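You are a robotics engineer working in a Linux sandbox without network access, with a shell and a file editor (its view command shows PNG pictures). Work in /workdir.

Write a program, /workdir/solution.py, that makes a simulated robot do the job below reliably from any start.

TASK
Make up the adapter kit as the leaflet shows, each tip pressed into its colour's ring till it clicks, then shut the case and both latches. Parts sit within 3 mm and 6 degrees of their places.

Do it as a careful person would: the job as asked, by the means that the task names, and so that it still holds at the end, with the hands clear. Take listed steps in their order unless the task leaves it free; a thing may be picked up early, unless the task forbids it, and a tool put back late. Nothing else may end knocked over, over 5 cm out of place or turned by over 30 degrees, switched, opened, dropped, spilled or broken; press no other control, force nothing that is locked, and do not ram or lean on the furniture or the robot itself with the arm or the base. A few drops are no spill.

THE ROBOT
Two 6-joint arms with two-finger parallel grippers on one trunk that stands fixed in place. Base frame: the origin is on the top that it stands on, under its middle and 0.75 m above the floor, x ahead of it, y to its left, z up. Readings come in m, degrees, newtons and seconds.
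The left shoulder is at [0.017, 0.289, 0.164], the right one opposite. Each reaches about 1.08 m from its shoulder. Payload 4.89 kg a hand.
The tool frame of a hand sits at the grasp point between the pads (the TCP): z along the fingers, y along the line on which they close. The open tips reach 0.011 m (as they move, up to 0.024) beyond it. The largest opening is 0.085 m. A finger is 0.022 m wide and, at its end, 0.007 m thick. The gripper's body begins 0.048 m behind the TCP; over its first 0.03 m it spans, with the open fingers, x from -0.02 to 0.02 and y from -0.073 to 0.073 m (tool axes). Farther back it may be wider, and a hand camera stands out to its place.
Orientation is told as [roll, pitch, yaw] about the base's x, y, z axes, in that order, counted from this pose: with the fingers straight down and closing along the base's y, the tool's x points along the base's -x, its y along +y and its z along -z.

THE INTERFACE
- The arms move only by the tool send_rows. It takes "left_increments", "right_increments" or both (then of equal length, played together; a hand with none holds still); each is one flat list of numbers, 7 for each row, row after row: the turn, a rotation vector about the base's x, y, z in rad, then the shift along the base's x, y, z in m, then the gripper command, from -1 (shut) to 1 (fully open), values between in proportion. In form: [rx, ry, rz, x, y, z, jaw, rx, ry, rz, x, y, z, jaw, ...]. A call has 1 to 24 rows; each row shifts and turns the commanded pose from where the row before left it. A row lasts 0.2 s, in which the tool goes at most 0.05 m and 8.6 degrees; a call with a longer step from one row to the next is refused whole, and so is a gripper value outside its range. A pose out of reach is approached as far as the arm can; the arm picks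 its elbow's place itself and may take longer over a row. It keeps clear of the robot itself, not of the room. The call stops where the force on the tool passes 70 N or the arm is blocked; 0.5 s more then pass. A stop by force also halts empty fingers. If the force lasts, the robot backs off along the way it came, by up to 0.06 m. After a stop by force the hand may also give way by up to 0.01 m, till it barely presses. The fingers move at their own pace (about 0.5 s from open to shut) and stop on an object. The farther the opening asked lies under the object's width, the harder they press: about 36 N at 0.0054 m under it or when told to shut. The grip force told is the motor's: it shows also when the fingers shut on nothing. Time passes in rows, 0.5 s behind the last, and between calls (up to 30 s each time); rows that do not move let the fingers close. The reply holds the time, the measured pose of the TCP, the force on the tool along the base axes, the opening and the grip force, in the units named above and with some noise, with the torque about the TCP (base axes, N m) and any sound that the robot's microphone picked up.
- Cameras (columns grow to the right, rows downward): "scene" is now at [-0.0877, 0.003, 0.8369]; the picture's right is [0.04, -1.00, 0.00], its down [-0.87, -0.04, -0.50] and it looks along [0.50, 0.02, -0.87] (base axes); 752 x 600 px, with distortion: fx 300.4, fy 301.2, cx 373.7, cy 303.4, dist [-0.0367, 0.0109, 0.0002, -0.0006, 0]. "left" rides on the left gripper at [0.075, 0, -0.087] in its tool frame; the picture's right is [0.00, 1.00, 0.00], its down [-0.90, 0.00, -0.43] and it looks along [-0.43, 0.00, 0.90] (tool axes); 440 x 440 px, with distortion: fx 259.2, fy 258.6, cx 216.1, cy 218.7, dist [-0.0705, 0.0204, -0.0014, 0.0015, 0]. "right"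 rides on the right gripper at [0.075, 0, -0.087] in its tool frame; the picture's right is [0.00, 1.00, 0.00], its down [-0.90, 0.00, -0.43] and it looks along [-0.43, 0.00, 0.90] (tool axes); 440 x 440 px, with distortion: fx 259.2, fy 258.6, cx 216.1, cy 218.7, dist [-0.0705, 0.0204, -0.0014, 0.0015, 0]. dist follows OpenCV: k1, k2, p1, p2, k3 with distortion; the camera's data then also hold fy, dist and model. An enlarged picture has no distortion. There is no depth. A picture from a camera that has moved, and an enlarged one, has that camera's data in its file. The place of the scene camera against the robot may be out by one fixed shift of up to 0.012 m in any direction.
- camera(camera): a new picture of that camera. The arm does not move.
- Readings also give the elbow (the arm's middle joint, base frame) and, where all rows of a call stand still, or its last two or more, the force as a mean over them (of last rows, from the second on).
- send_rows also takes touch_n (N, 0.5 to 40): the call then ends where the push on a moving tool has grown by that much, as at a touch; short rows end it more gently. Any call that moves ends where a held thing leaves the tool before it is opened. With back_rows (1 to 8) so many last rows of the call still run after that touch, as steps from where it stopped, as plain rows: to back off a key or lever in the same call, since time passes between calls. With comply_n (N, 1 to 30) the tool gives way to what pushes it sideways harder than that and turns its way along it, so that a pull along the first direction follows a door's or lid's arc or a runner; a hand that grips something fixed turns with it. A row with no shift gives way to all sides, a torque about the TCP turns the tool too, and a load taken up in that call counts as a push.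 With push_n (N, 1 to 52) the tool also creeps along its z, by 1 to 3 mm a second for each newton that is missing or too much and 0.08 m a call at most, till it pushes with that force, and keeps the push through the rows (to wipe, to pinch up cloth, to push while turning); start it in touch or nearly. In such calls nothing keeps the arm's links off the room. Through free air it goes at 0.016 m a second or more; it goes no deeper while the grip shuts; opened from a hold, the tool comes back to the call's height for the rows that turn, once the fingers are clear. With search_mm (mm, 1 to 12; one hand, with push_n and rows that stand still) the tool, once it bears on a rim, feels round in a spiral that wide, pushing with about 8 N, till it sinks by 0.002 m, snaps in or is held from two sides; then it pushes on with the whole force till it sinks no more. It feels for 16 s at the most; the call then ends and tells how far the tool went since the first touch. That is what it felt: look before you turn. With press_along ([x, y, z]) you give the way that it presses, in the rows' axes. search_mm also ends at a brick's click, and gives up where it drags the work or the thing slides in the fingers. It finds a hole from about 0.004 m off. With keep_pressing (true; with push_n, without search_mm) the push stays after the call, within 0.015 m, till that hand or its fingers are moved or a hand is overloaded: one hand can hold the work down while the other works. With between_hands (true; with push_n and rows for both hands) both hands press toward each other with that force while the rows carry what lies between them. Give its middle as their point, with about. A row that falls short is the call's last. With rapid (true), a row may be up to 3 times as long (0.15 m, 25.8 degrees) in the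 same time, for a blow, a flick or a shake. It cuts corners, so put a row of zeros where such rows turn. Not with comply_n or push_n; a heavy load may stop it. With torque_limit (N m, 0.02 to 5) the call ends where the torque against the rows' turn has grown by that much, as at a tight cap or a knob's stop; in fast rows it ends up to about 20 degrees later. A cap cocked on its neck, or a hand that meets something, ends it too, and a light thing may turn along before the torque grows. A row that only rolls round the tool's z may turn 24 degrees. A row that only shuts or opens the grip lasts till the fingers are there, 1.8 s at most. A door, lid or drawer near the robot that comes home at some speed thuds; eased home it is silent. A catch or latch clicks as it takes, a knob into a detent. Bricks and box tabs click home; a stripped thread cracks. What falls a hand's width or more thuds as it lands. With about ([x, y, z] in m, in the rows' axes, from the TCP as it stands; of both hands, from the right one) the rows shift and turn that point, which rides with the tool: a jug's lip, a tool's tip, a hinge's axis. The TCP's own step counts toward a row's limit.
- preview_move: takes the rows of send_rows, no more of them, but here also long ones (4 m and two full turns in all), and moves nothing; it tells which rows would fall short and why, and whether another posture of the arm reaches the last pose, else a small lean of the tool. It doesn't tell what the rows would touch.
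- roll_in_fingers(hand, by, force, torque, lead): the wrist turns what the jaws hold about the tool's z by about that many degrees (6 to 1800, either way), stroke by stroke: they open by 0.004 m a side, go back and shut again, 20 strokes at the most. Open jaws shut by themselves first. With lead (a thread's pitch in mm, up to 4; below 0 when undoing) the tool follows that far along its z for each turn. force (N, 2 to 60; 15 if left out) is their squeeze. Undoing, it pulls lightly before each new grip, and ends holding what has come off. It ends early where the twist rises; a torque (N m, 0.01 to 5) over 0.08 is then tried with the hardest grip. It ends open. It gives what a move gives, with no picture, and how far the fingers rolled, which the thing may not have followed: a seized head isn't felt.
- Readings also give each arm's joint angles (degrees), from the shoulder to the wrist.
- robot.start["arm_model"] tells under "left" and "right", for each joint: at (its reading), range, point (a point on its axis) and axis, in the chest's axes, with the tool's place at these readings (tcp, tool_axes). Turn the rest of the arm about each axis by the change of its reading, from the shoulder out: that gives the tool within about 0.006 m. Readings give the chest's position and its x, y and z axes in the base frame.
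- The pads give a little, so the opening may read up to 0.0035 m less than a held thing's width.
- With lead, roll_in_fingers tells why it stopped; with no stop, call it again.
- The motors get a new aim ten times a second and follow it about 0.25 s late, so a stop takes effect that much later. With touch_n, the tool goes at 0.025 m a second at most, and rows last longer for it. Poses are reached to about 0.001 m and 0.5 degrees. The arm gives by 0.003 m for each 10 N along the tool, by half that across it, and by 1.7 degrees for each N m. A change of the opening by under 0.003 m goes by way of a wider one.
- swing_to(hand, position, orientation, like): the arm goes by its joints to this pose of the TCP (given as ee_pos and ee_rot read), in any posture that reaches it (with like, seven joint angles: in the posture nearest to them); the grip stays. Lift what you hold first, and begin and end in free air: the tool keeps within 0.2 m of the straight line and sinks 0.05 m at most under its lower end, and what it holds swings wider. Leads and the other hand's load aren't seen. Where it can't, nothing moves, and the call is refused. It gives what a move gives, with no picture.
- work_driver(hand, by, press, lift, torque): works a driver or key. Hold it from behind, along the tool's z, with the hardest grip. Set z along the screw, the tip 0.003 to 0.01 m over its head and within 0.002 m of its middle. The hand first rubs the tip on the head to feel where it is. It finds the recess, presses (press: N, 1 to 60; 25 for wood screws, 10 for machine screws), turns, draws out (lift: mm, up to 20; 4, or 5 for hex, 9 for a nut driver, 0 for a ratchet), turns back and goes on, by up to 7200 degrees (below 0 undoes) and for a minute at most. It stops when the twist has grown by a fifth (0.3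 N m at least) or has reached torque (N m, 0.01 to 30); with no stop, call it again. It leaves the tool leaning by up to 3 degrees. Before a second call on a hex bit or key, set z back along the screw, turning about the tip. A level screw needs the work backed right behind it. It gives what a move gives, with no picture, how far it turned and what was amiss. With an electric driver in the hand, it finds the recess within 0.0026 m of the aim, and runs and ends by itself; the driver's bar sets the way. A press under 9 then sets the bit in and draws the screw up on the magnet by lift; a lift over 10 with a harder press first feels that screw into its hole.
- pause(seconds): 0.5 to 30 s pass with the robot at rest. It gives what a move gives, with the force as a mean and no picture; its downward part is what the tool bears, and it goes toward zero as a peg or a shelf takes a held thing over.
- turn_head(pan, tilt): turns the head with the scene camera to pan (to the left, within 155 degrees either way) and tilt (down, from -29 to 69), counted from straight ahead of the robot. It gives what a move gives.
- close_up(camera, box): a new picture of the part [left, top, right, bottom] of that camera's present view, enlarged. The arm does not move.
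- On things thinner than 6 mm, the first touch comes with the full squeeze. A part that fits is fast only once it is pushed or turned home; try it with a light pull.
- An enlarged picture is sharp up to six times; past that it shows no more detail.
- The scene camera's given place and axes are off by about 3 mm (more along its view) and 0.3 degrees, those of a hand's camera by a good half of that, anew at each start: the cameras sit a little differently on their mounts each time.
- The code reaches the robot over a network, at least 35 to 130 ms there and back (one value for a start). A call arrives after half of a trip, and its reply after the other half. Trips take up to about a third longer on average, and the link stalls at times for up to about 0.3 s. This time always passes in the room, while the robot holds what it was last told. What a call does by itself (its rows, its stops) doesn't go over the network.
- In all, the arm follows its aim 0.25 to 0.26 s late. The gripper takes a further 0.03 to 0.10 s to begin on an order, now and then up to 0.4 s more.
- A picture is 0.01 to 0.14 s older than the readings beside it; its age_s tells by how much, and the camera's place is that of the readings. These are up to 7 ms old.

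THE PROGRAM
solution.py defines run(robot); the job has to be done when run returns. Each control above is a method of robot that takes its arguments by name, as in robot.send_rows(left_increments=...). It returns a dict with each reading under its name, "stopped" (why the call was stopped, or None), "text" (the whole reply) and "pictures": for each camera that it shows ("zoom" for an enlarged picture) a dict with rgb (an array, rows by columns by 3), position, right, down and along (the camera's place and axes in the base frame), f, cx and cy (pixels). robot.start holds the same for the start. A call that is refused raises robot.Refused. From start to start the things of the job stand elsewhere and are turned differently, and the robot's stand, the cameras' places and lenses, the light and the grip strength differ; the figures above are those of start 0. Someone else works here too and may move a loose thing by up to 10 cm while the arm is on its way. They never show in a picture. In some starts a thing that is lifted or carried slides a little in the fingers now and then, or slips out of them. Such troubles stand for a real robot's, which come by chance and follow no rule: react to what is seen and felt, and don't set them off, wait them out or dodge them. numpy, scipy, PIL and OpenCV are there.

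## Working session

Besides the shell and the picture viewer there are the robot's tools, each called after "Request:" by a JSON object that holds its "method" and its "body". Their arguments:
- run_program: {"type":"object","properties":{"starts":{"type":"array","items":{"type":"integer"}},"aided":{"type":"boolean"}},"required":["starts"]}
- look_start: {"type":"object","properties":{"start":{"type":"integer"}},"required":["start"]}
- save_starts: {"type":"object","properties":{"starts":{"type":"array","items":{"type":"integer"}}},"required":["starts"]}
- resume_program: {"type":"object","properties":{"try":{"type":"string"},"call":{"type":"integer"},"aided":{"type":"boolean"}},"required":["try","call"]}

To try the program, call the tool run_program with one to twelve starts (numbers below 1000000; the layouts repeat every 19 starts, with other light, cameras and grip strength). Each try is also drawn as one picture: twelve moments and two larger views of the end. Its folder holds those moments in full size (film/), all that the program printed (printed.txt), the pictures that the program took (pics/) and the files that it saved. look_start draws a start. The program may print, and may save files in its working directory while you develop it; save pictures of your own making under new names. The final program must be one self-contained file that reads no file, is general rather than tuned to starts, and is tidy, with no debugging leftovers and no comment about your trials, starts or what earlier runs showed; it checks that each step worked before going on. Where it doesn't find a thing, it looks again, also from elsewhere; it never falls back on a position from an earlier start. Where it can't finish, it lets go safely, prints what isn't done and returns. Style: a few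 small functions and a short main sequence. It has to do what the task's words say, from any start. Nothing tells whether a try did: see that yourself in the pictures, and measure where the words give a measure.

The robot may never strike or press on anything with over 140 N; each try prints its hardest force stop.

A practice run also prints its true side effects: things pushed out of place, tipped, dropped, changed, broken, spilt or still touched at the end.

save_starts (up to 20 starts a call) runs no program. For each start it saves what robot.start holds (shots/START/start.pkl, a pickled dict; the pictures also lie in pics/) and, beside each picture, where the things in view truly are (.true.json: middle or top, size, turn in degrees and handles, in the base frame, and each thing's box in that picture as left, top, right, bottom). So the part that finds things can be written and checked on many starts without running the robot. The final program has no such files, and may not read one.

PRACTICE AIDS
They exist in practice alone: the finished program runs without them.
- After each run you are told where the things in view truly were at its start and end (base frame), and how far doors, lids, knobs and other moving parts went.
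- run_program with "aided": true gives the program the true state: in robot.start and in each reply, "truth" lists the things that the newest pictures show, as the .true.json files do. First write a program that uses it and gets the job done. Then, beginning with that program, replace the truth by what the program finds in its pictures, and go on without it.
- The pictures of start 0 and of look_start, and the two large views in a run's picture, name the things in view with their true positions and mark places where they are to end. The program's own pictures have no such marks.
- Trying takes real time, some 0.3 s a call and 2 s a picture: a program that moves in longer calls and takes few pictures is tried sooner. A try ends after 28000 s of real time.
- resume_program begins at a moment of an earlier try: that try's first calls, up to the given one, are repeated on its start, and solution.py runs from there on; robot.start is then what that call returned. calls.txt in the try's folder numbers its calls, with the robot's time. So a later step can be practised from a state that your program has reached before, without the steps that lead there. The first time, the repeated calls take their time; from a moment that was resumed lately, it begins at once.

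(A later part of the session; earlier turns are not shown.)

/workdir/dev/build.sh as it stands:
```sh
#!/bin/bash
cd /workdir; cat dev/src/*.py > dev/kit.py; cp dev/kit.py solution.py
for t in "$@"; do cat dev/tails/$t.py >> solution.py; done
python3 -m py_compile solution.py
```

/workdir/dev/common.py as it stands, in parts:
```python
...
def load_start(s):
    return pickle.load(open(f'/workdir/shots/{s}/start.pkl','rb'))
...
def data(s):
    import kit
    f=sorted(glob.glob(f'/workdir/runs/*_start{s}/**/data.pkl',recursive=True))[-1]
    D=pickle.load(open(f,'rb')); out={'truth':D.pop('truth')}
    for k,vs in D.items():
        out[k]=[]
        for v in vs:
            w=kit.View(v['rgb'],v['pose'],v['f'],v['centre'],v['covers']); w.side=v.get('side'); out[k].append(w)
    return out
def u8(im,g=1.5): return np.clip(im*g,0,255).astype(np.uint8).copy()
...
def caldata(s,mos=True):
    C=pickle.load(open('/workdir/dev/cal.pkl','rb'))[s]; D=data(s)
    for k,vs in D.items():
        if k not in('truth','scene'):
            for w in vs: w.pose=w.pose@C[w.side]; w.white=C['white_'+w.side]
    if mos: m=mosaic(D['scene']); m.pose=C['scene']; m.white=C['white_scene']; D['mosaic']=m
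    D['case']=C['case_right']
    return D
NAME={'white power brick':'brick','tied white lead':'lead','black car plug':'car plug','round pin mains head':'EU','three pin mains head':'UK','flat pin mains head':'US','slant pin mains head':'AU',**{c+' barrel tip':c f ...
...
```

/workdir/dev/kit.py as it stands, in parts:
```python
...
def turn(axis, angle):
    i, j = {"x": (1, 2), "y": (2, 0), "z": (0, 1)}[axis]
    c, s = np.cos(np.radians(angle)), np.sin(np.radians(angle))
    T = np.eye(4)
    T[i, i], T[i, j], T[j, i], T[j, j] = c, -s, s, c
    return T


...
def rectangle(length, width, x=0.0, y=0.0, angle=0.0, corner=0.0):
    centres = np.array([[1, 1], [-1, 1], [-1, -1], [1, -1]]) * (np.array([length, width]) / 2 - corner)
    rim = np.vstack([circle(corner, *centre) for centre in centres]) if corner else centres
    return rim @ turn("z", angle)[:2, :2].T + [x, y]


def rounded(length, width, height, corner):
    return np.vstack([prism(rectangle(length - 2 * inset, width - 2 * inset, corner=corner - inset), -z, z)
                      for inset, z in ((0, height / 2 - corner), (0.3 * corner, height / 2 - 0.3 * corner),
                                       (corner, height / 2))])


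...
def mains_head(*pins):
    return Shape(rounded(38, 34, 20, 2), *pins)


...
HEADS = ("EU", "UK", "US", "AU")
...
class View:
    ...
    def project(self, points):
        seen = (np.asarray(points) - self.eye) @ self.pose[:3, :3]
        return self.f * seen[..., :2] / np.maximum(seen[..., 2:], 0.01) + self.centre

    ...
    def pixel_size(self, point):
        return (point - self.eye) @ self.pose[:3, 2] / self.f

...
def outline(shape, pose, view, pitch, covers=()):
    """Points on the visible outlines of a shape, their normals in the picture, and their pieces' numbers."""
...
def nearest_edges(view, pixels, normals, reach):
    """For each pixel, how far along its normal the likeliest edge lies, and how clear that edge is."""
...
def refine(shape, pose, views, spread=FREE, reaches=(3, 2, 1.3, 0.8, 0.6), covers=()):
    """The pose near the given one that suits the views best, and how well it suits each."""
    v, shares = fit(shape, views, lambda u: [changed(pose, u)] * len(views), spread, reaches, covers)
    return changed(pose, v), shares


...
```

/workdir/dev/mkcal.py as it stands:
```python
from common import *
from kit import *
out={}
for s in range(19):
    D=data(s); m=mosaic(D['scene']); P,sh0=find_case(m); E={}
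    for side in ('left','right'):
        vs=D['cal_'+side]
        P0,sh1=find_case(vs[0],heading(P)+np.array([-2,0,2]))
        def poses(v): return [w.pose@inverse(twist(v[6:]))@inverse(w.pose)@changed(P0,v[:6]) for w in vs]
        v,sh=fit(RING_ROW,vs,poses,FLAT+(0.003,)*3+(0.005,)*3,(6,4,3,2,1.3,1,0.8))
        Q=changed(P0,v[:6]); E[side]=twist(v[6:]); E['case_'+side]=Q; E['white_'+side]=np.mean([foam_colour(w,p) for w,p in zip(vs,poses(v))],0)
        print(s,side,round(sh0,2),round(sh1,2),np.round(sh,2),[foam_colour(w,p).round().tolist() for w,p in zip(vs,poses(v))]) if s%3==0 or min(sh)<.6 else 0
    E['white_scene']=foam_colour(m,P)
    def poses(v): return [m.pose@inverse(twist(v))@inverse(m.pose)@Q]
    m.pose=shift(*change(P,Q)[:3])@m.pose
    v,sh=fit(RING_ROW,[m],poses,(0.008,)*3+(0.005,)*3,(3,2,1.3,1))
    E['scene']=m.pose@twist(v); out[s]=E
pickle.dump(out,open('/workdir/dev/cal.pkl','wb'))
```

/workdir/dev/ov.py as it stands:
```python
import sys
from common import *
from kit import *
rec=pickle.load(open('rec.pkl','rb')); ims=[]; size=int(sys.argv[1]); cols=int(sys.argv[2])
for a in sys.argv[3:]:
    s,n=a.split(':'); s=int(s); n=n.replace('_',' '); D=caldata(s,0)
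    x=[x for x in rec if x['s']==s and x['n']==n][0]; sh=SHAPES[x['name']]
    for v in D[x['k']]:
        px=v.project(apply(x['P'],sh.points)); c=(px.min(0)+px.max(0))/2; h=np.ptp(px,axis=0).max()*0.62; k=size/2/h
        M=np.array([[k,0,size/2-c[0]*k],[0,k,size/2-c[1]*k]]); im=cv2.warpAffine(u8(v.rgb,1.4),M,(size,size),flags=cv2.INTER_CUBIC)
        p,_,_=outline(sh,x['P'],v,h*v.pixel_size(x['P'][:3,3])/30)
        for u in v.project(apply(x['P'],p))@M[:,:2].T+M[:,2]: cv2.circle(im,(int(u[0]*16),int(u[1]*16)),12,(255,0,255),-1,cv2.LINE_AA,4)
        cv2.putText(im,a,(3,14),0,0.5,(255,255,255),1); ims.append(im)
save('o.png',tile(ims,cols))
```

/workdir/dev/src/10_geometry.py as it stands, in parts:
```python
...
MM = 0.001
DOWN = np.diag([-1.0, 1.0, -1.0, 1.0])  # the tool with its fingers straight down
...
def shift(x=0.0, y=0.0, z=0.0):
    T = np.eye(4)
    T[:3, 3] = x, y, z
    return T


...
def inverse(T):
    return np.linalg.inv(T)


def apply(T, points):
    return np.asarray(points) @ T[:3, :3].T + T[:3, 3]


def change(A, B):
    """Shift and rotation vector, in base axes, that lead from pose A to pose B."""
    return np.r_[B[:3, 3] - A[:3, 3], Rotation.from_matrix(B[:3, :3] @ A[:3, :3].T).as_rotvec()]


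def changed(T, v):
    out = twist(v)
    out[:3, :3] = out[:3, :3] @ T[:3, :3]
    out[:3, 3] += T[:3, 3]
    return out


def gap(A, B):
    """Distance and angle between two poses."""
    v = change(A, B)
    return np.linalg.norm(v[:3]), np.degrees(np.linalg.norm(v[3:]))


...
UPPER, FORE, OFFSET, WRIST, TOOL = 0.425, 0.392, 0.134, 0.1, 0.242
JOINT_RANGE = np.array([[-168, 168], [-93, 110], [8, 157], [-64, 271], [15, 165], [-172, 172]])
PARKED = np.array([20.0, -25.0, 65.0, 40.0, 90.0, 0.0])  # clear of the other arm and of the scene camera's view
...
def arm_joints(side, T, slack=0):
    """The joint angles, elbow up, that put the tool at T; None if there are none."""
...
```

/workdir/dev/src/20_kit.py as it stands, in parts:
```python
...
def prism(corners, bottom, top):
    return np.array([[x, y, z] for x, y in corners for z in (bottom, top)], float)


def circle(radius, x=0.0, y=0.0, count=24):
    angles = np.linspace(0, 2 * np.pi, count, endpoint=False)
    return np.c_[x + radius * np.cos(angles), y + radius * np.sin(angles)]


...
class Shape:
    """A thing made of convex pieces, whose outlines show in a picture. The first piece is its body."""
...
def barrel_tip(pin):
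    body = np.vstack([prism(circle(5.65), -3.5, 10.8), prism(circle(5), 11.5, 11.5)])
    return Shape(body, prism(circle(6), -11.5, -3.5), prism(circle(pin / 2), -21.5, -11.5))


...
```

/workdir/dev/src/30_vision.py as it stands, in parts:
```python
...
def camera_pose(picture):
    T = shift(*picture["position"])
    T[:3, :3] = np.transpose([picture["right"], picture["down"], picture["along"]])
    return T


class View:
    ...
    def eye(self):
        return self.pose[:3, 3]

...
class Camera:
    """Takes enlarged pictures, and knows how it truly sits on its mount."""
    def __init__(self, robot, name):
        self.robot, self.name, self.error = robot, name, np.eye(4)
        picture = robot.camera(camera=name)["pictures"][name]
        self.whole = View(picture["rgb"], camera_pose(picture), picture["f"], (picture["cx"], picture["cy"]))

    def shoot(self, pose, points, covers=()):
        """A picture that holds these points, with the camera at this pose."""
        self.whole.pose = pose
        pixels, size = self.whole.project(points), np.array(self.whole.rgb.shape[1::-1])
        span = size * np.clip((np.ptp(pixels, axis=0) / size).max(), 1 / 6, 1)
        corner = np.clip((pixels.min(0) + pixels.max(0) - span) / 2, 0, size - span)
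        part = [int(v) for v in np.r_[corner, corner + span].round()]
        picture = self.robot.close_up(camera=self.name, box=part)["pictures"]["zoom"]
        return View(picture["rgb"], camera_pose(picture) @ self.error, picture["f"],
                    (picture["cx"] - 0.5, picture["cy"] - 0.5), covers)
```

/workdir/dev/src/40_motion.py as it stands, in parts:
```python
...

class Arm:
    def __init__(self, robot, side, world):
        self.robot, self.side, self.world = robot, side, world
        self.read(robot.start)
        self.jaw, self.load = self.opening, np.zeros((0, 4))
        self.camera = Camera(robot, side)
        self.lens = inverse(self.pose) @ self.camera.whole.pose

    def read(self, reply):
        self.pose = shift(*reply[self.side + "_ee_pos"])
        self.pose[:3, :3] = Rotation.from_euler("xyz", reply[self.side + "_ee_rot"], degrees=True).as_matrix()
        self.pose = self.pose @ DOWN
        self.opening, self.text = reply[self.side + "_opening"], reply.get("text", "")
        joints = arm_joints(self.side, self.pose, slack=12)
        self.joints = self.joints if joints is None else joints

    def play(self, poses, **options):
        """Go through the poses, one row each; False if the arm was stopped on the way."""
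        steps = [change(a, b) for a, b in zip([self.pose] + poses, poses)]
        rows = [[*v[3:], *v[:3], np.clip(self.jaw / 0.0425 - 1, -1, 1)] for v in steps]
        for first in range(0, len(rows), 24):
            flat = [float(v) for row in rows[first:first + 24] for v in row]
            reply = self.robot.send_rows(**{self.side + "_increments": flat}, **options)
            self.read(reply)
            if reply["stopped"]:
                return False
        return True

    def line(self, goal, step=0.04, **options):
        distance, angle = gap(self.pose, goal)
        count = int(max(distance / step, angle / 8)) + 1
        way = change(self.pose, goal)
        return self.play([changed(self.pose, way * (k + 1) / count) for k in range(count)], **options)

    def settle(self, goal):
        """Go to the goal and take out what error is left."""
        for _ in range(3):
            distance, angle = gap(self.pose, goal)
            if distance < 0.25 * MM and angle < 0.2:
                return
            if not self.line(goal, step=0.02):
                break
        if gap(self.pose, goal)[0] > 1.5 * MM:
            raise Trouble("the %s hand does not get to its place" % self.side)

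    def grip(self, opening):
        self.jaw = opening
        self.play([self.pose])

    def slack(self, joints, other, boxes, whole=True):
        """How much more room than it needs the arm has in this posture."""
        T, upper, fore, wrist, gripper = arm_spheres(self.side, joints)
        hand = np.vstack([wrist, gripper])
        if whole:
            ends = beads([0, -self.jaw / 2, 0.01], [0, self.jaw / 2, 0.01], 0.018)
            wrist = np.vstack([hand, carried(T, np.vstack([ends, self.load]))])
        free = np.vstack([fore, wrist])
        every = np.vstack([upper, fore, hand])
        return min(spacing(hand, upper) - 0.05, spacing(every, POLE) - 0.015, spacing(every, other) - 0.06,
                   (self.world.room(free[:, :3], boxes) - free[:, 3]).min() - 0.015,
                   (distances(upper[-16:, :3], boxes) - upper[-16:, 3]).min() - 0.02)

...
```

```bash
cd /workdir/dev
ls ../shots; python3 - <<'E'
import re
p='/workdir/dev/src/40_motion.py'; s=open(p).read()
a=s.index('class Arm:'); b=s.index('    def slack(')
s=s[:a]+'''class Arm:
    def __init__(self, robot, side, world):
        self.robot, self.side, self.world = robot, side, world
        self.read(robot.start)
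        self.aim, self.jaw, self.held = self.pose, self.opening, None
        self.camera = Camera(robot, side)
        self.camera.offset = self.camera.whole.eye - apply(self.pose, LENS)
        self.lens = inverse(self.pose) @ shift(*-self.camera.offset) @ self.camera.whole.pose

    def read(self, reply):
        self.pose = shift(*reply[self.side + "_ee_pos"])
        self.pose[:3, :3] = Rotation.from_euler("xyz", reply[self.side + "_ee_rot"], degrees=True).as_matrix()
        self.pose = self.pose @ DOWN
        self.opening, self.force = reply[self.side + "_opening"], np.array(reply[self.side + "_wrist_force"])
        joints = arm_joints(self.side, self.pose, slack=12)
        self.joints = self.joints if joints is None else joints

    def play(self, poses, **options):
        """Go through the poses, one row each; False if the arm did not get to the last."""
        self.heard = ""
        for first in range(0, len(poses), 24):
            part = poses[first:first + 24]
            steps = [change(a, b) for a, b in zip([self.aim] + part, part)]
            rows = [float(x) for v in steps for x in (*v[3:], *v[:3], np.clip(self.jaw / 0.0425 - 1, -1, 1))]
            reply = self.robot.send_rows(**{self.side + "_increments": rows}, **options)
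            self.read(reply)
            self.heard += "".join(line for line in reply["text"].splitlines() if "heard" in line)
            if reply["stopped"] or gap(self.pose, part[-1])[0] > 6 * MM:
                self.aim = self.pose
                return False
            self.aim = changed(part[-1], 0.3 * np.any(steps) * change(part[-1], self.pose))  # most of a miss is chance
        return True

    def line(self, goal, step=0.04, **options):
        distance, angle = gap(self.aim, goal)
        count = int(max(distance / step, angle / 8)) + 1
        way = change(self.aim, goal)
        return self.play([changed(self.aim, way * (k + 1) / count) for k in range(count)], **options)

    def grip(self, opening):
        self.jaw = opening
        self.play([self.aim])

'''+s[b:]
open(p,'w').write(s)
p='/workdir/dev/src/30_vision.py'; s=open(p).read()
s=s.replace('''self.robot, self.name, self.error = robot, name, np.eye(4)''','''self.robot, self.name, self.offset, self.error = robot, name, np.zeros(3), np.eye(4)''')
s=s.replace('''camera_pose(picture) @ self.error, picture["f"],''','''shift(*-self.offset) @ camera_pose(picture) @ self.error, picture["f"],''')
open(p,'w').write(s)
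p='/workdir/dev/src/10_geometry.py'; s=open(p).read()
s=s.replace('''JOINT_RANGE =''','''LENS = np.array([0.075, 0.0, -0.087])  # the hand camera's place in the tool frame
JOINT_RANGE =''',1)
open(p,'w').write(s)
p='/workdir/dev/common.py'; s=open(p).read()
s=s.replace('''w.side=v.get('side'); out[k].append(w)''','''w.side=v.get('side'); out[k].append(w)
            if w.side: w.pose=kit.shift(*-off[w.side])@w.pose''')
s=s.replace('''    D=pickle.load(open(f,'rb')); out={'truth':D.pop('truth')}''','''    D=pickle.load(open(f,'rb')); out={'truth':D.pop('truth')}; S=load_start(s)
    off={a:np.array(S['pictures'][a]['position'])-S[a+'_ee_pos']-Rot.from_euler('xyz',S[a+'_ee_rot'],degrees=True).apply([-0.075,0,0.0872]) for a in('left','right')}''')
open(p,'w').write(s)
E
./build.sh; sed -i 's/if s%3==0 or min(sh)<.6 else 0/if min(sh)<.7 else print(s,side,(v[6:9]*1000).round(1),np.degrees(v[9:]).round(2),((apply(Q,[0,.062,0])-D["truth"]["kit case"]["centre"])[:2]*1000).round(1))/' mkcal.py; python3 mkcal.py; python3 evalrec.py tip | cut -c1-190 | head -50
```

```text
0
1
10
11
12
13
14
15
16
17
18
2
3
4
5
6
7
8
9
0 left [1.1 2.3 0.3] [-0.02  0.03  0.03] [-0.1 -0.9]
0 right [-0.5  1.1  0.7] [-0.    0.05  0.03] [-0.1 -0.8]
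1 left 0.89 0.72 [0.72 0.57 0.78] [[70.0, 89.0, 106.0], [74.0, 95.0, 114.0], [67.0, 85.0, 102.0]]
1 right [-1.3  0.7  0.3] [ 0.04 -0.13 -0.03] [ 0.4 -0.1]
2 left [0.7 1.6 2.4] [-0.02  0.15 -0.06] [0.6 0.2]
2 right [ 1.   0.7 -3.7] [-0.03  0.1   0.05] [0.1 0.3]
3 left [-2.  -0.6 -1.2] [-0.01 -0.09 -0.02] [ 0.5 -0. ]
3 right [1.3 1.4 1.3] [0.   0.04 0.01] [ 0.  -0.3]
4 left [-0.5  0.5 -1.9] [ 0.08 -0.1   0.03] [-0.5 -0.2]
4 right [-1.2 -1.  -0.1] [ 0.   -0.11 -0.  ] [0.1 0.2]
5 left [-0.4  2.9 -2.3] [0.04 0.09 0.03] [ 0.7 -0.3]
5 right 0.89 0.53 [0.67 0.65 0.74] [[100.0, 119.0, 142.0], [93.0, 112.0, 133.0], [98.0, 117.0, 141.0]]
6 left 0.86 0.48 [0.71 0.68 0.73] [[79.0, 96.0, 113.0], [71.0, 87.0, 102.0], [70.0, 86.0, 101.0]]
6 right [ 1.4 -0.5  1.5] [ 0.03 -0.04  0.01] [ 0.4 -0.7]
7 left [ 0.7 -1.3  1.2] [ 0.09  0.   -0.08] [1.5 0.4]
7 right [-0.  -0.  -2.2] [ 0.13 -0.1   0.03] [ 0.5 -0.1]
8 left [-1.8 -1.1 -0.8] [-0.07 -0.06 -0.01] [-0.2 -0.3]
8 right [ 1.  -0.9 -1.5] [ 0.1  -0.02 -0.02] [ 0.1 -0.5]
9 left [ 0.5 -0.5 -1.7] [ 0.13 -0.02 -0.01] [-0.3 -0.1]
9 right [-2.4 -2.  -1.6] [ 0.05 -0.13  0.01] [-0.1  0.1]
10 left [ 1.5  1.6 -1.4] [-0.01  0.    0.03] [1.2 0.2]
10 right [ 0.2 -0.6  0.4] [0.02 0.1  0.01] [1.  0.2]
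11 left [0.1 0.  1.5] [-0.1  -0.02  0.01] [0.5 0.4]
11 right [1.7 0.2 4.5] [-0.02  0.07  0.05] [0.4 0. ]
12 left [ 2.4  0.1 -4.3] [-0.08 -0.02 -0.01] [ 0.8 -0.5]
12 right [-0.1  0.   2.6] [-0.06  0.04  0.02] [ 0.7 -0.1]
13 left [ 1.   1.2 -3.2] [ 0.06 -0.14  0.07] [ 0.2 -0.6]
13 right [0.2 1.1 0.8] [-0.06  0.09 -0.03] [ 0.6 -0.6]
14 left [-0.1 -0.5 -1.4] [ 0.04  0.01 -0.01] [0.  0.2]
14 right 0.89 0.6 [0.83 0.53 0.79] [[75.0, 84.0, 100.0], [71.0, 80.0, 95.0], [68.0, 77.0, 92.0]]
15 left [-1.1 -1.4  0.8] [ 0.08 -0.06  0.01] [ 0.3 -0.2]
15 right [-1.5  0.5  0.2] [-0.03 -0.04  0.01] [0.2 0.2]
16 left [ 0.1 -0.7 -0.4] [-0.01 -0.01 -0.01] [0.3 0. ]
16 right [ 0.3 -0.8  0.9] [ 0.05  0.05 -0.01] [0.1 0.1]
17 left [1.1 1.2 0.8] [-0.05  0.09  0.01] [ 0.1 -0.2]
17 right 0.75 0.67 [0.71 0.68 0.76] [[89.0, 106.0, 122.0], [79.0, 94.0, 108.0], [74.0, 88.0, 101.0]]
18 left [-0.9  1.3  2.2] [ 0.07 -0.12 -0.08] [0.3 0.2]
18 right [-0.7  1.4  0.3] [-0.03 -0.05 -0.  ] [-0.2  0.1]
('white', 'yellow', 'orange', 'red', 'pink', 'purple', 'blue', 'teal', 'green', 'black') 112 score [0.39 0.45 0.49] err med [-0.1 -0.1 -0.1] mad [0.3 0.4 0.6] t 0.4
   1 purple purple 0.52 [ 0.2 -0.8  1. ] tilt 85/90 dy 0 
   5 pink pink 0.40 [ 0.2 -0.  -1.1] tilt 4/0 dy 0 
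   6 white white 0.59 [0.5 0.2 0.5] tilt 86/90 dy 0 
   6 purple purple 0.51 [-0.3 -0.8  1.6] tilt 86/90 dy 0 
   9 white white 0.51 [-0.1  0.7  0.1] tilt 86/90 dy 0 
   10 white white 0.49 [-0.4  0.4  1.1] tilt 86/90 dy 0 
   11 white white 0.54 [-0.6 -0.   0.8] tilt 86/90 dy 0 
   11 blue blue 0.50 [-0.2  0.3  0.5] tilt 85/90 dy 0 
   15 black black 0.53 [ 0.3  0.3 -0.8] tilt 77/90 dy 0 
   16 white white 0.50 [-0.1  0.4  0.7] tilt 84/90 dy 0 
   18 white white 0.54 [0.2 1.  0.8] tilt 86/90 dy 0 
   18 pink pink 0.54 [0.2 0.6 0.6] tilt 86/90 dy 0 
   18 teal teal 0.60 [-0.2  0.6  0.4] tilt 86/90 dy 0 
```

```bash
cd /workdir/dev; python3 ov.py 330 6 18:teal 18:pink 11:blue 15:black 6:white 5:pink 0:red 0:purple 0:black
```

```text
Traceback (most recent call last):
  File "/workdir/dev/ov.py", line 7, in <module>
    x=[x for x in rec if x['s']==s and x['n']==n][0]; sh=SHAPES[x['name']]
      ~~~~~~~~~~~~~~~~~~~~~~~~~~~~~~~~~~~~~~~~~~~^^^
IndexError: list index out of range
```

View /workdir/out/o.png

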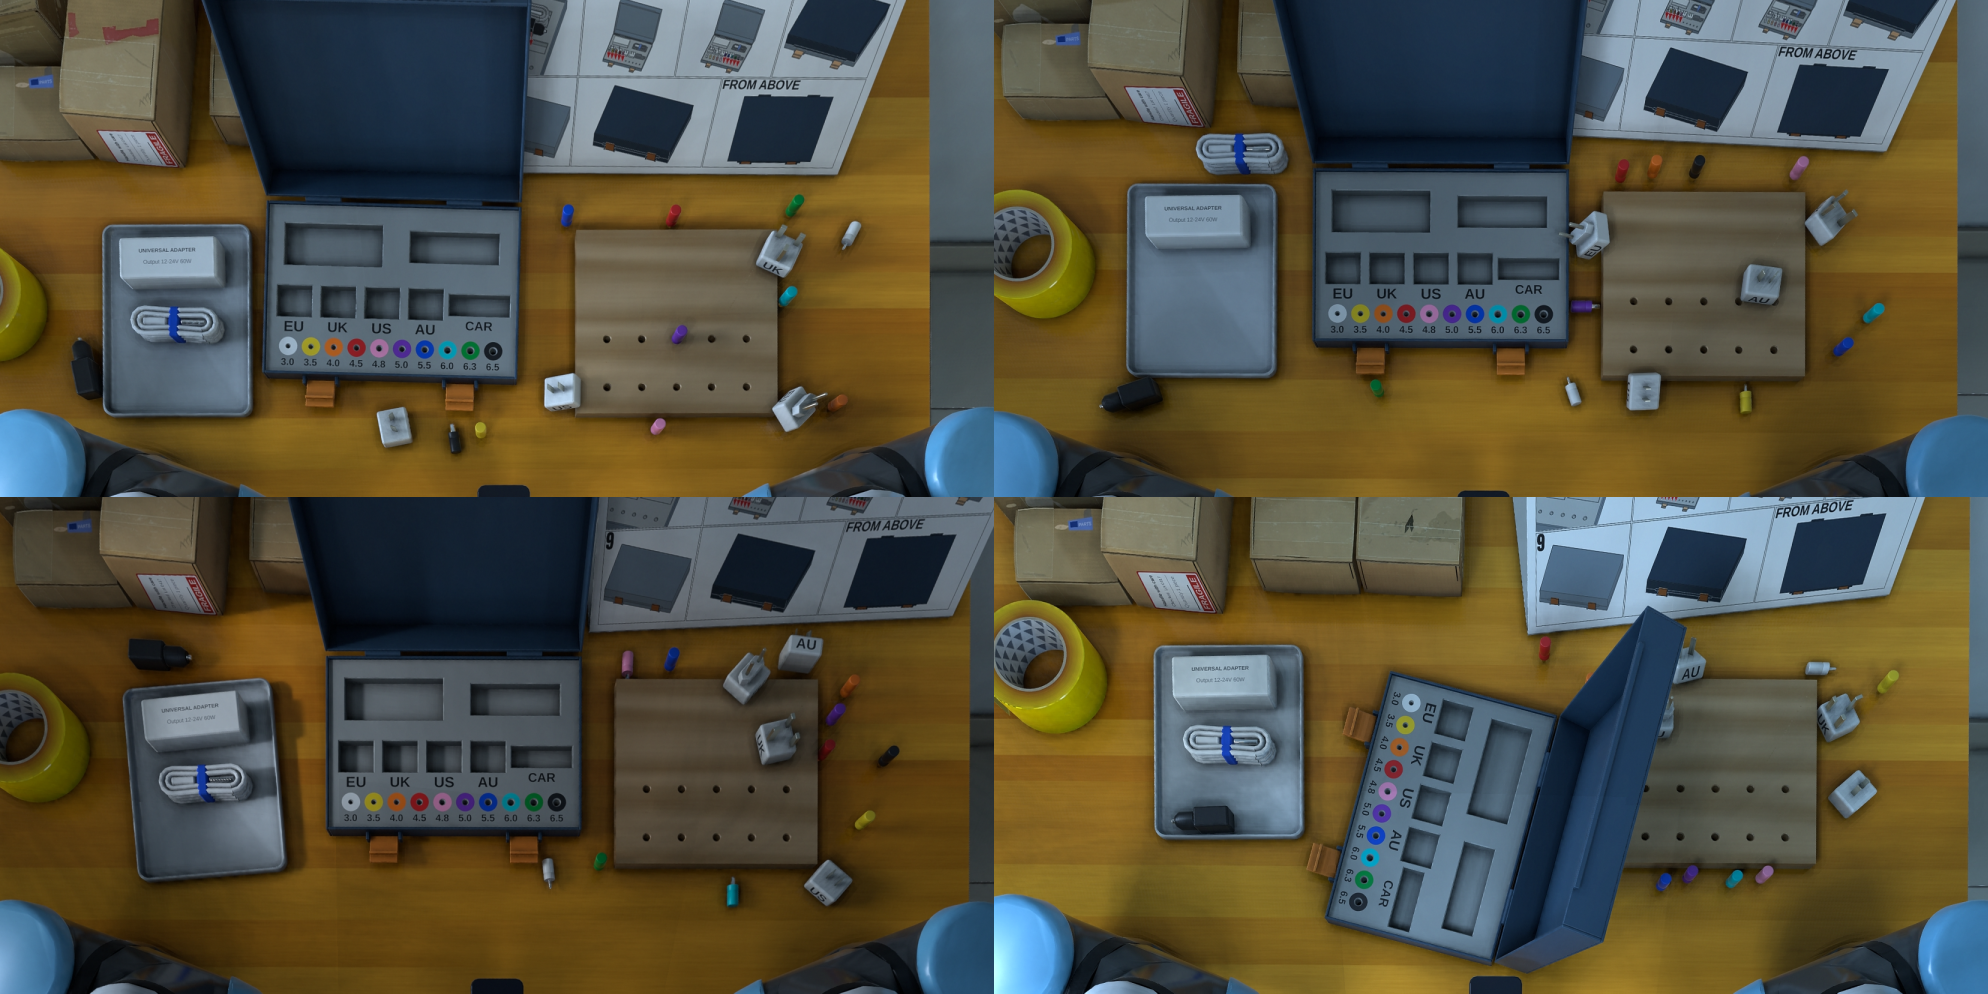

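```bash
cd /workdir/dev; python3 ov.py 330 6 18:teal 18:pink 11:blue 15:black 6:white 5:pink && echo ok
```

```text
ok
```

View /workdir/out/o.png

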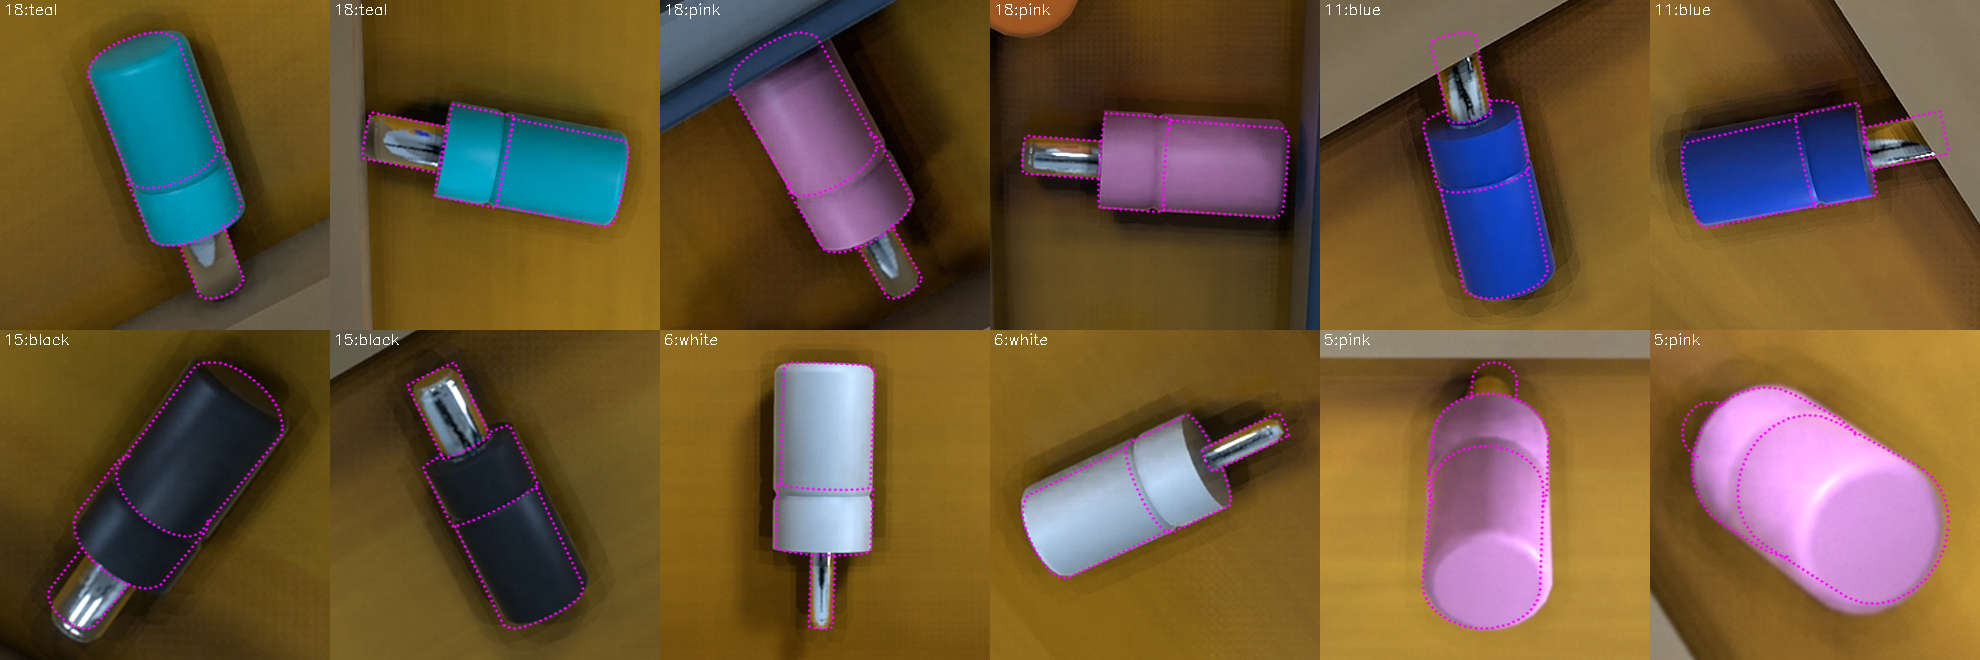

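```bash
cd /workdir/dev; python3 - <<'E'
p='/workdir/dev/src/20_kit.py'; s=open(p).read()
a=s.index('    body = np.vstack([prism(circle(5.65)'); b=s.index('FOAM =')
s=s[:a]+'''    body = np.vstack([prism(circle(5.95), -11.5, 10.6), prism(circle(5.3), 11.5, 11.5)])
    return Shape(body, prism(circle(pin / 2), -21.5, -11.5), prism(circle(5.9), -4.3, -4.3))


'''+s[b:]
open(p,'w').write(s)
E
./build.sh; python3 evalrec.py tip head | cut -c1-170 | head -70
```

```text
('EU', 'UK', 'US', 'AU') 70 score [0.   0.53 0.72] err med [-0.1 -0.  -0.7] mad [0.2 0.4 0.5] t 0.8
   0 US AU 0.73 [-0.  0.  1.] tilt 29/30 dy 0 AU0.98 US0.97 AU0.94
   1 UK EU 0.63 [ 10.1   3.5 -18.6] tilt 129/0 dy 180 EU0.78 UK0.71 UK0.71
   3 EU EU 0.62 [-0.7 -2.  -0.2] tilt 8/0 dy 2 EU0.83 UK0.79 UK0.77
   4 EU EU 0.49 [0.  0.  1.5] tilt 54/60 dy 0 EU0.78 AU0.59 UK0.57
   7 UK UK 0.65 [  0.7  -0.6 -21.7] tilt 176/0 dy -180 UK0.86 UK0.84 EU0.78
   8 US UK 0.56 [ -0.2   1.1 -17.2] tilt 174/0 dy -1 UK0.77 US0.73 AU0.72
   8 AU US 0.63 [ 0.4 -1.   0. ] tilt 2/0 dy 180 AU1.09 US0.91 UK0.81
   9 EU EU 0.02 [ 4.1 10.9 18.4] tilt 48/0 dy 44 UK0.37 EU0.37 AU0.35
   9 UK EU 0.45 [ -4.3   8.1 -17.3] tilt 154/0 dy 180 EU0.72 UK0.60 UK0.57
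   9 US UK 0.58 [ -1.2   2.  -19.5] tilt 166/0 dy 2 UK0.74 US0.71 EU0.71
   10 EU UK 0.48 [  7.7  -2.5 -21.9] tilt 172/33 dy 0 UK0.67 UK0.62 EU0.61
   11 EU EU 0.55 [ 3.2  3.4 -2.2] tilt 16/0 dy 0 EU0.78 UK0.69 US0.68
   12 AU AU 0.60 [0.4 1.6 1.6] tilt 17/0 dy 180 AU0.73 US0.70 UK0.69
   14 UK UK 0.39 [ -0.1   0.9 -14.1] tilt 143/28 dy 0 UK0.60 UK0.55 UK0.51
   15 EU UK 0.00 [5.3 4.1 6.1] tilt 84/0 dy 42 UK0.08 UK0.07 EU0.07
   15 UK UK 0.67 [-0.2  1.3  0.4] tilt 7/0 dy -179 UK0.80 UK0.79 EU0.77
   18 EU EU 0.72 [-0.6  0.4 -1.1] tilt 4/0 dy -0 EU0.95 US0.85 AU0.84
   18 US AU 0.50 [ -2.6   0.5 -14.9] tilt 162/0 dy -4 US0.75 AU0.74 AU0.74
('white', 'yellow', 'orange', 'red', 'pink', 'purple', 'blue', 'teal', 'green', 'black') 112 score [0.42 0.53 0.61] err med [-0.  -0.1 -0.2] mad [0.3 0.4 0.4] t 0.4
```

```bash
cd /workdir/dev; python3 ov.py 330 6 0:US 8:AU 18:EU 4:EU 15:UK 12:AU 3:EU 0:UK 7:AU && echo ok
```

```text
Traceback (most recent call last):
  File "/workdir/dev/ov.py", line 7, in <module>
    x=[x for x in rec if x['s']==s and x['n']==n][0]; sh=SHAPES[x['name']]
      ~~~~~~~~~~~~~~~~~~~~~~~~~~~~~~~~~~~~~~~~~~~^^^
IndexError: list index out of range
```

View /workdir/out/o.png

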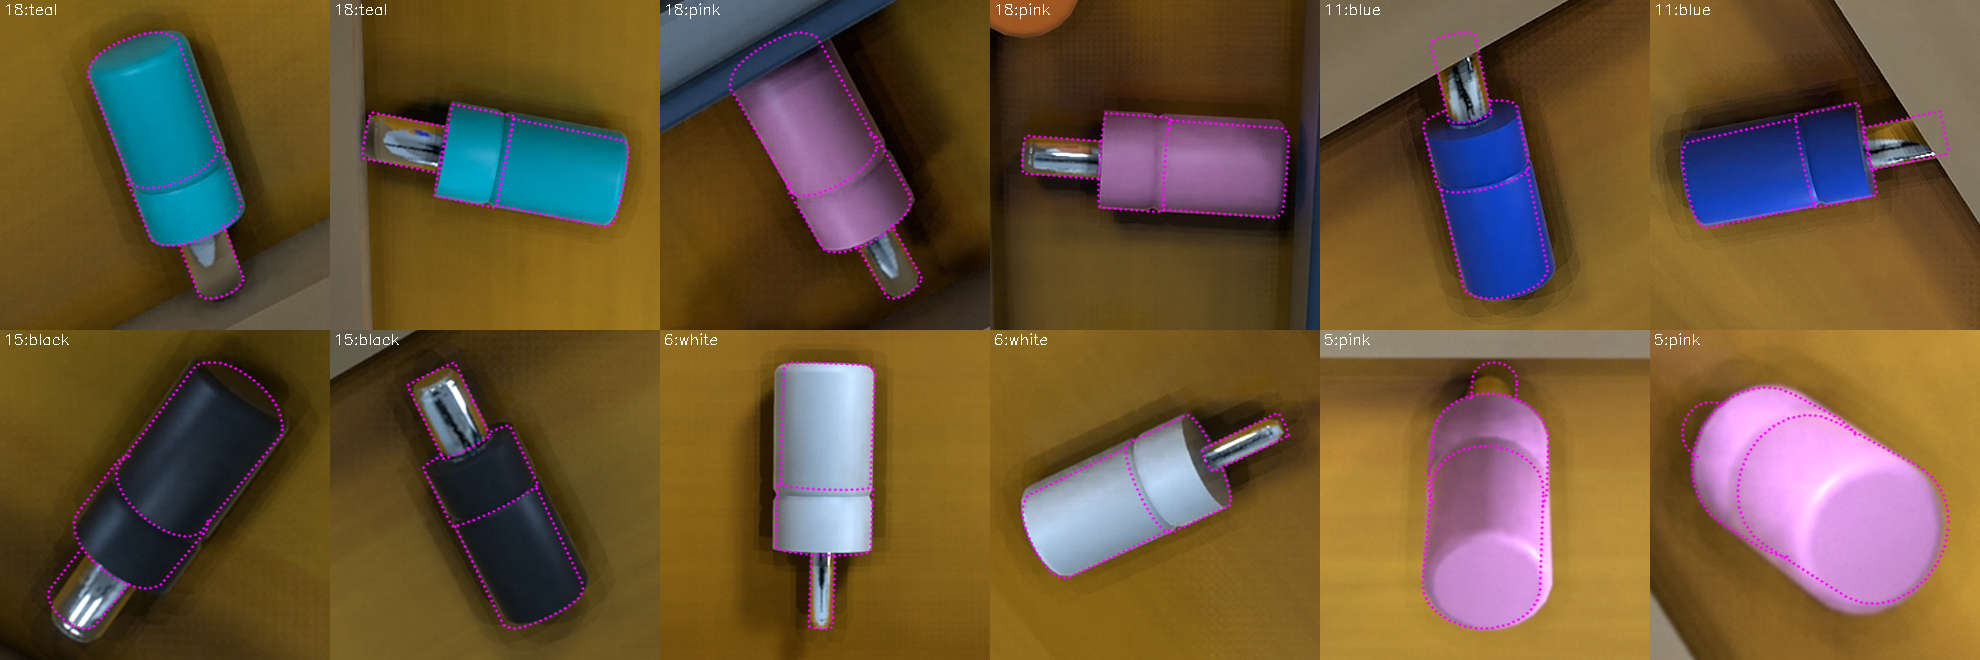

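```bash
cd /workdir/dev; sed -i "s/    x=\[x for x in rec if x\['s'\]==s and x\['n'\]==n\]\[0\]; sh=/    x=[x for x in rec if x['s']==s and x['n']==n]\n    if not x: continue\n    x=x[0]; sh=/" ov.py; rm -f ../out/o.png; python3 ov.py 330 6 0:US 8:AU 18:EU 4:EU 15:UK 12:AU 3:EU 0:UK 7:AU 2:US && echo ok
```

```text
ok
```

View /workdir/out/o.png

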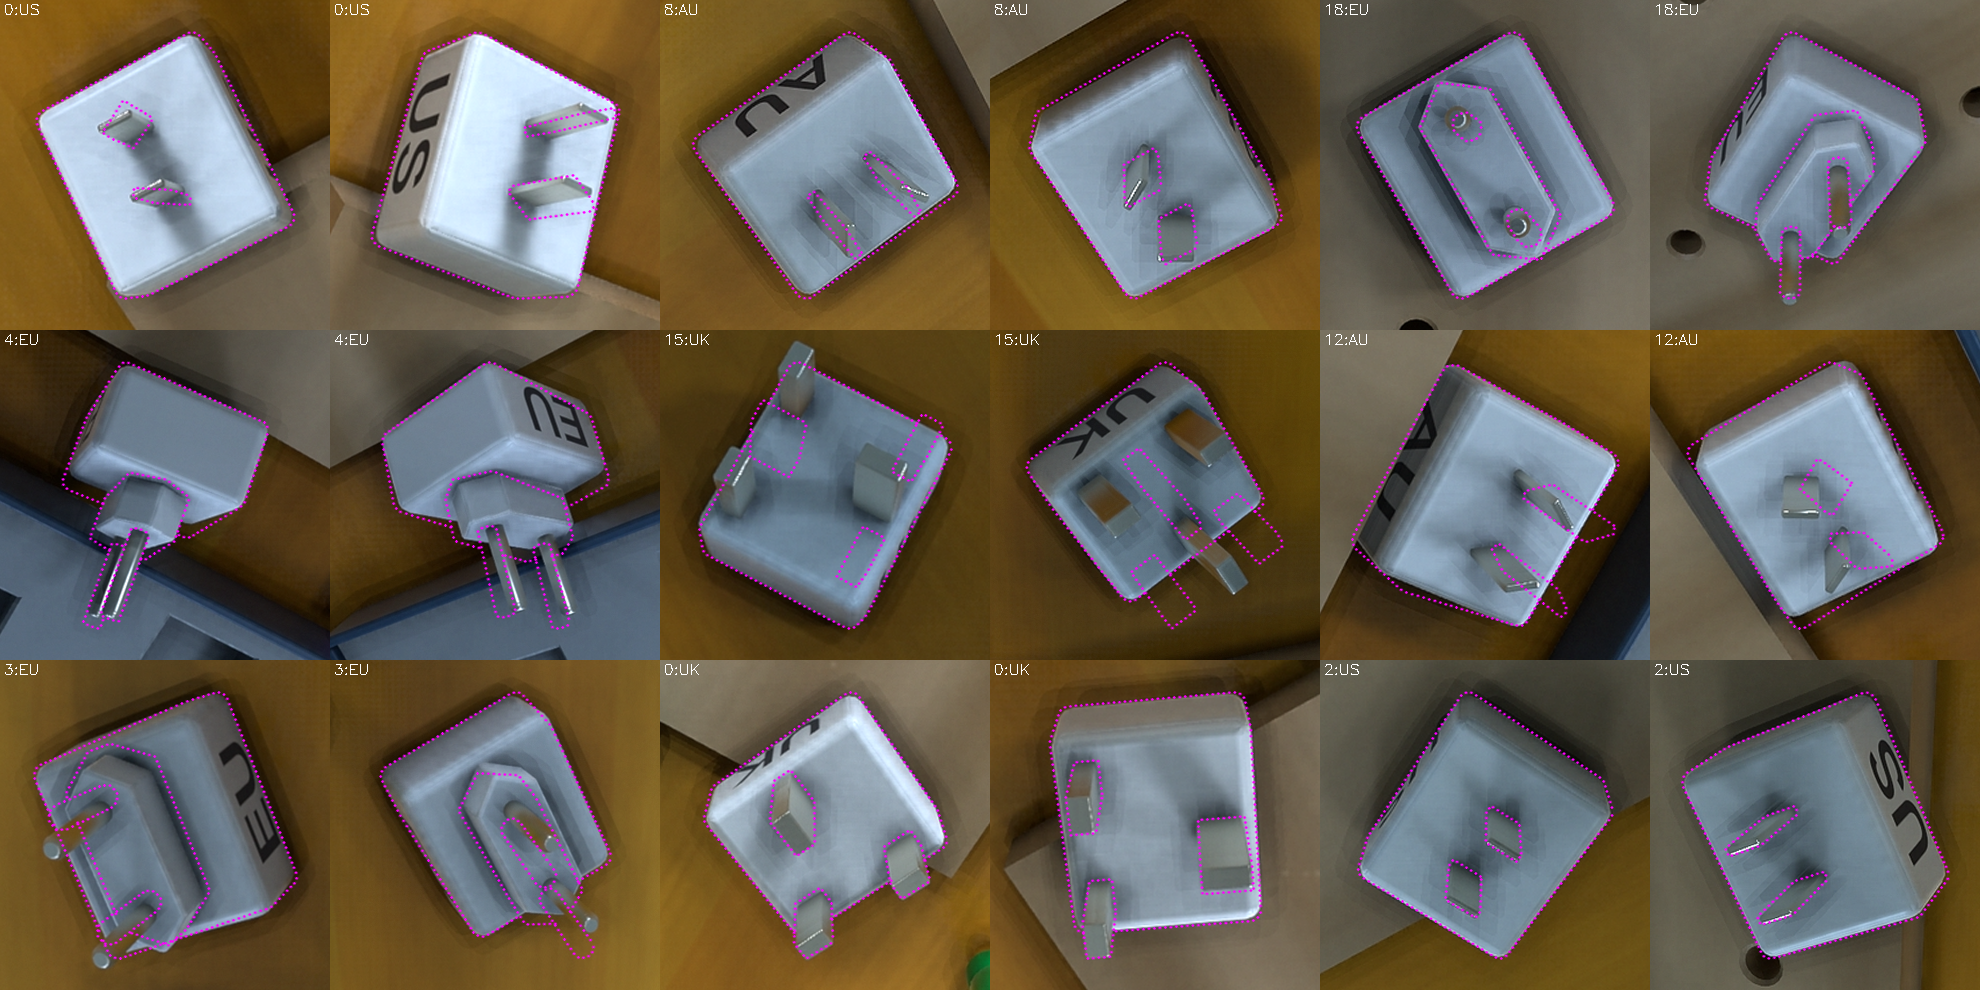

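```bash
cd /workdir/dev; cat > tune.py <<'E'
import sys
from common import *
from kit import *
from scipy.optimize import minimize
np.set_printoptions(linewidth=200,suppress=True)
def hexa(a,b,c): return [(a,0),(b,c),(-b,c),(-a,0),(-b,-c),(b,-c)]
MODELS={
'EU':([17.5,12.5,6.8,20,2,9.5,39],lambda p:mains_head(prism(hexa(*p[:3]),10,p[3]),*[prism(circle(p[4],x,0,12),p[3],p[6]) for x in(-p[5],p[5])])),
'UK':([4,8,11,32,6.3,4,11,-11,27.5],lambda p:mains_head(prism(rectangle(p[0],p[1],0,p[2]),10,p[3]),*[prism(rectangle(p[4],p[5],x,p[7]),10,p[8]) for x in(-p[6],p[6])])),
'US':([1.5,6.3,6.35,0,26],lambda p:mains_head(*[prism(rectangle(p[0],p[1],x,p[3]),10,p[4]) for x in(-p[2],p[2])])),
'AU':([1.6,6.3,6.85,0,3.0,27],lambda p:mains_head(*[prism(rectangle(p[0],p[1],p[2]*s,p[3],10*p[4]*s),10,p[5]) for s in(-1,1)])),
'body':([38,34,20,2],lambda p:Shape(rounded(*p))),
'brick':([110,46,30,3],lambda p:Shape(rounded(*p))),
'lead':([100,34,20,16],lambda p:Shape(prism(rectangle(p[0],p[1],corner=p[3]),-p[2]/2,p[2]/2))),
'car plug':([38,23,23,2,15,10,24,2.5,34],lambda p:Shape(rounded(*p[:4])-[p[4],0,0],prism(circle(p[5]),p[0]/2-p[4],p[6])[:,::-1],prism(circle(p[7]),p[6],p[8])[:,::-1])),
}
ALL=[caldata(s,0) for s in range(19)]
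for n in sys.argv[1:]:
    p,make=MODELS[n]; p=np.array(p,float); m='US' if n=='body' else n; k=[k for k in NAME if NAME[k]==m][0]; S=[]
    for D in ALL:
        t=D['truth'].get(k)
        if k in D and len(D[k])==2 and t['tilt']<1:
            z=t['foot_top_z'][0]+(0.01 if m in HEADS else t['size'][2]/2)
            c=[refine(make(p),shift(*t['centre'][:2],z)@turn('z',t['yaw']+b),D[k],(.001,.001,1e-5,1e-5,1e-5,.02),(1.3,1,.8)) for b in(0,180)]
            b=np.argmax([np.mean(x[1]) for x in c]); S.append([c[b][0],D[k]]); print(b,round(np.mean(c[b][1]),2),round(np.mean(c[1-b][1]),2),end=' | ')
    print()
    for reach in (1.5,1,0.8,0.6,0.6):
        sh=make(p); marks=[]
        for s in S:
            s[0],q=refine(sh,s[0],s[1],(.001,.001,1e-5,1e-5,1e-5,.02),(reach,))
            for v in s[1]:
                pts,nor,own=outline(sh,s[0],v,0.5*MM); size=v.pixel_size(s[0][:3,3]); px=v.project(apply(s[0],pts))
                off,cl=nearest_edges(v,px,nor,max(reach*MM/size,2)); marks.append((v,s[0],nor,own,((px+nor*off[:,None])*nor).sum(1),cl,size))
        def res(q):
            sh=make(q); out=[]
            for v,P,nor,own,e,cl,size in marks:
                sup=np.zeros(len(e))
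                for i,pc in enumerate(sh.pieces): sup[own==i]=(v.project(apply(P,pc))@nor[own==i].T).max(0)
                out.append((sup-e)*size*1000*cl)
            return np.r_[np.concatenate(out),q-p]
        p=least_squares(res,p,loss='cauchy',f_scale=reach/4,diff_step=None,max_nfev=8).x
    print(n,p.round(2))
E
python3 tune.py body EU UK US AU brick lead "car plug"
```

```text
1 0.71 0.71 | 1 0.52 0.52 | 0 0.75 0.75 | 1 0.55 0.55 | 1 0.53 0.53 | 0 0.73 0.73 | 0 0.62 0.62 | 0 0.64 0.64 | 0 0.69 0.69 | 1 0.71 0.71 | 0 0.75 0.75 | 1 0.64 0.64 | 0 0.81 0.81 | 0 0.83 0.83 | 1 0.64 0.64 | 
body [38.1  34.02 20.89  3.08]
1 0.67 0.67 | 1 0.56 0.56 | 1 0.62 0.62 | 0 0.64 0.64 | 1 0.03 0.03 | 1 0.59 0.59 | 0 0.02 0.02 | 0 0.65 0.65 | 0 0.56 0.56 | 1 0.67 0.67 | 
EU [17.05 12.21  6.62 19.94  1.98  9.51 37.86]
0 0.56 0.39 | 0 0.57 0.41 | 0 0.57 0.4 | 0 0.58 0.36 | 0 0.63 0.39 | 0 0.56 0.39 | 0 0.55 0.37 | 0 0.54 0.35 | 0 0.65 0.43 | 0 0.54 0.45 | 0 0.59 0.42 | 0 0.58 0.36 | 0 0.59 0.41 | 0 0.6 0.43 | 0 0.57 0.42 | 
UK [  3.73   7.78  10.56  31.74   6.2    3.77  11.02 -11.5   27.7 ]
1 0.63 0.63 | 0 0.52 0.52 | 0 0.66 0.66 | 1 0.52 0.52 | 0 0.39 0.39 | 0 0.67 0.67 | 0 0.6 0.6 | 0 0.57 0.57 | 0 0.67 0.67 | 0 0.67 0.67 | 0 0.66 0.66 | 0 0.58 0.58 | 1 0.76 0.76 | 0 0.7 0.7 | 0 0.61 0.61 | 
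US [ 1.19  6.18  6.42  0.   25.91]
0 0.77 0.64 | 0 0.63 0.54 | 0 0.59 0.49 | 0 0.71 0.61 | 0 0.72 0.59 | 0 0.51 0.43 | 0 0.54 0.44 | 0 0.63 0.56 | 0 0.61 0.44 | 0 0.64 0.49 | 0 0.57 0.46 | 0 0.7 0.57 | 0 0.71 0.6 | 
AU [ 1.3   6.21  6.92 -0.03  3.07 26.67]
0 0.59 0.59 | 0 0.69 0.69 | 1 0.5 0.5 | 1 0.69 0.69 | 0 0.75 0.75 | 0 0.65 0.65 | 0 0.73 0.73 | 1 0.42 0.42 | 0 0.59 0.59 | 0 0.8 0.8 | 0 0.6 0.6 | 0 0.68 0.68 | 0 0.64 0.64 | 0 0.58 0.58 | 0 0.69 0.69 | 1 0.73 0.73 | 0 0.77 0.77 | 
brick [110.16  46.18  30.56   4.13]
0 0.28 0.28 | 0 0.3 0.3 | 1 0.3 0.3 | 0 0.3 0.3 | 1 0.32 0.32 | 1 0.25 0.25 | 1 0.29 0.29 | 0 0.34 0.34 | 1 0.33 0.33 | 1 0.38 0.38 | 1 0.28 0.28 | 0 0.37 0.37 | 1 0.35 0.35 | 1 0.29 0.29 | 1 0.29 0.29 | 0 0.36 0.36 | 0 0.32 0.32 | 0 0.38 0.38 | 
lead [99.13 32.76 19.67 16.04]
0 0.43 0.13 | 0 0.47 0.15 | 0 0.4 0.14 | 0 0.39 0.18 | 0 0.44 0.15 | 0 0.48 0.11 | 0 0.36 0.16 | 0 0.43 0.16 | 0 0.51 0.19 | 0 0.44 0.14 | 0 0.51 0.13 | 0 0.55 0.18 | 0 0.59 0.18 | 0 0.49 0.16 | 0 0.48 0.17 | 0 0.48 0.25 | 0 0.45 0.17 | 
car plug [38.69 22.53 22.93  2.35 14.78 10.02 23.43  2.23 33.33]
```

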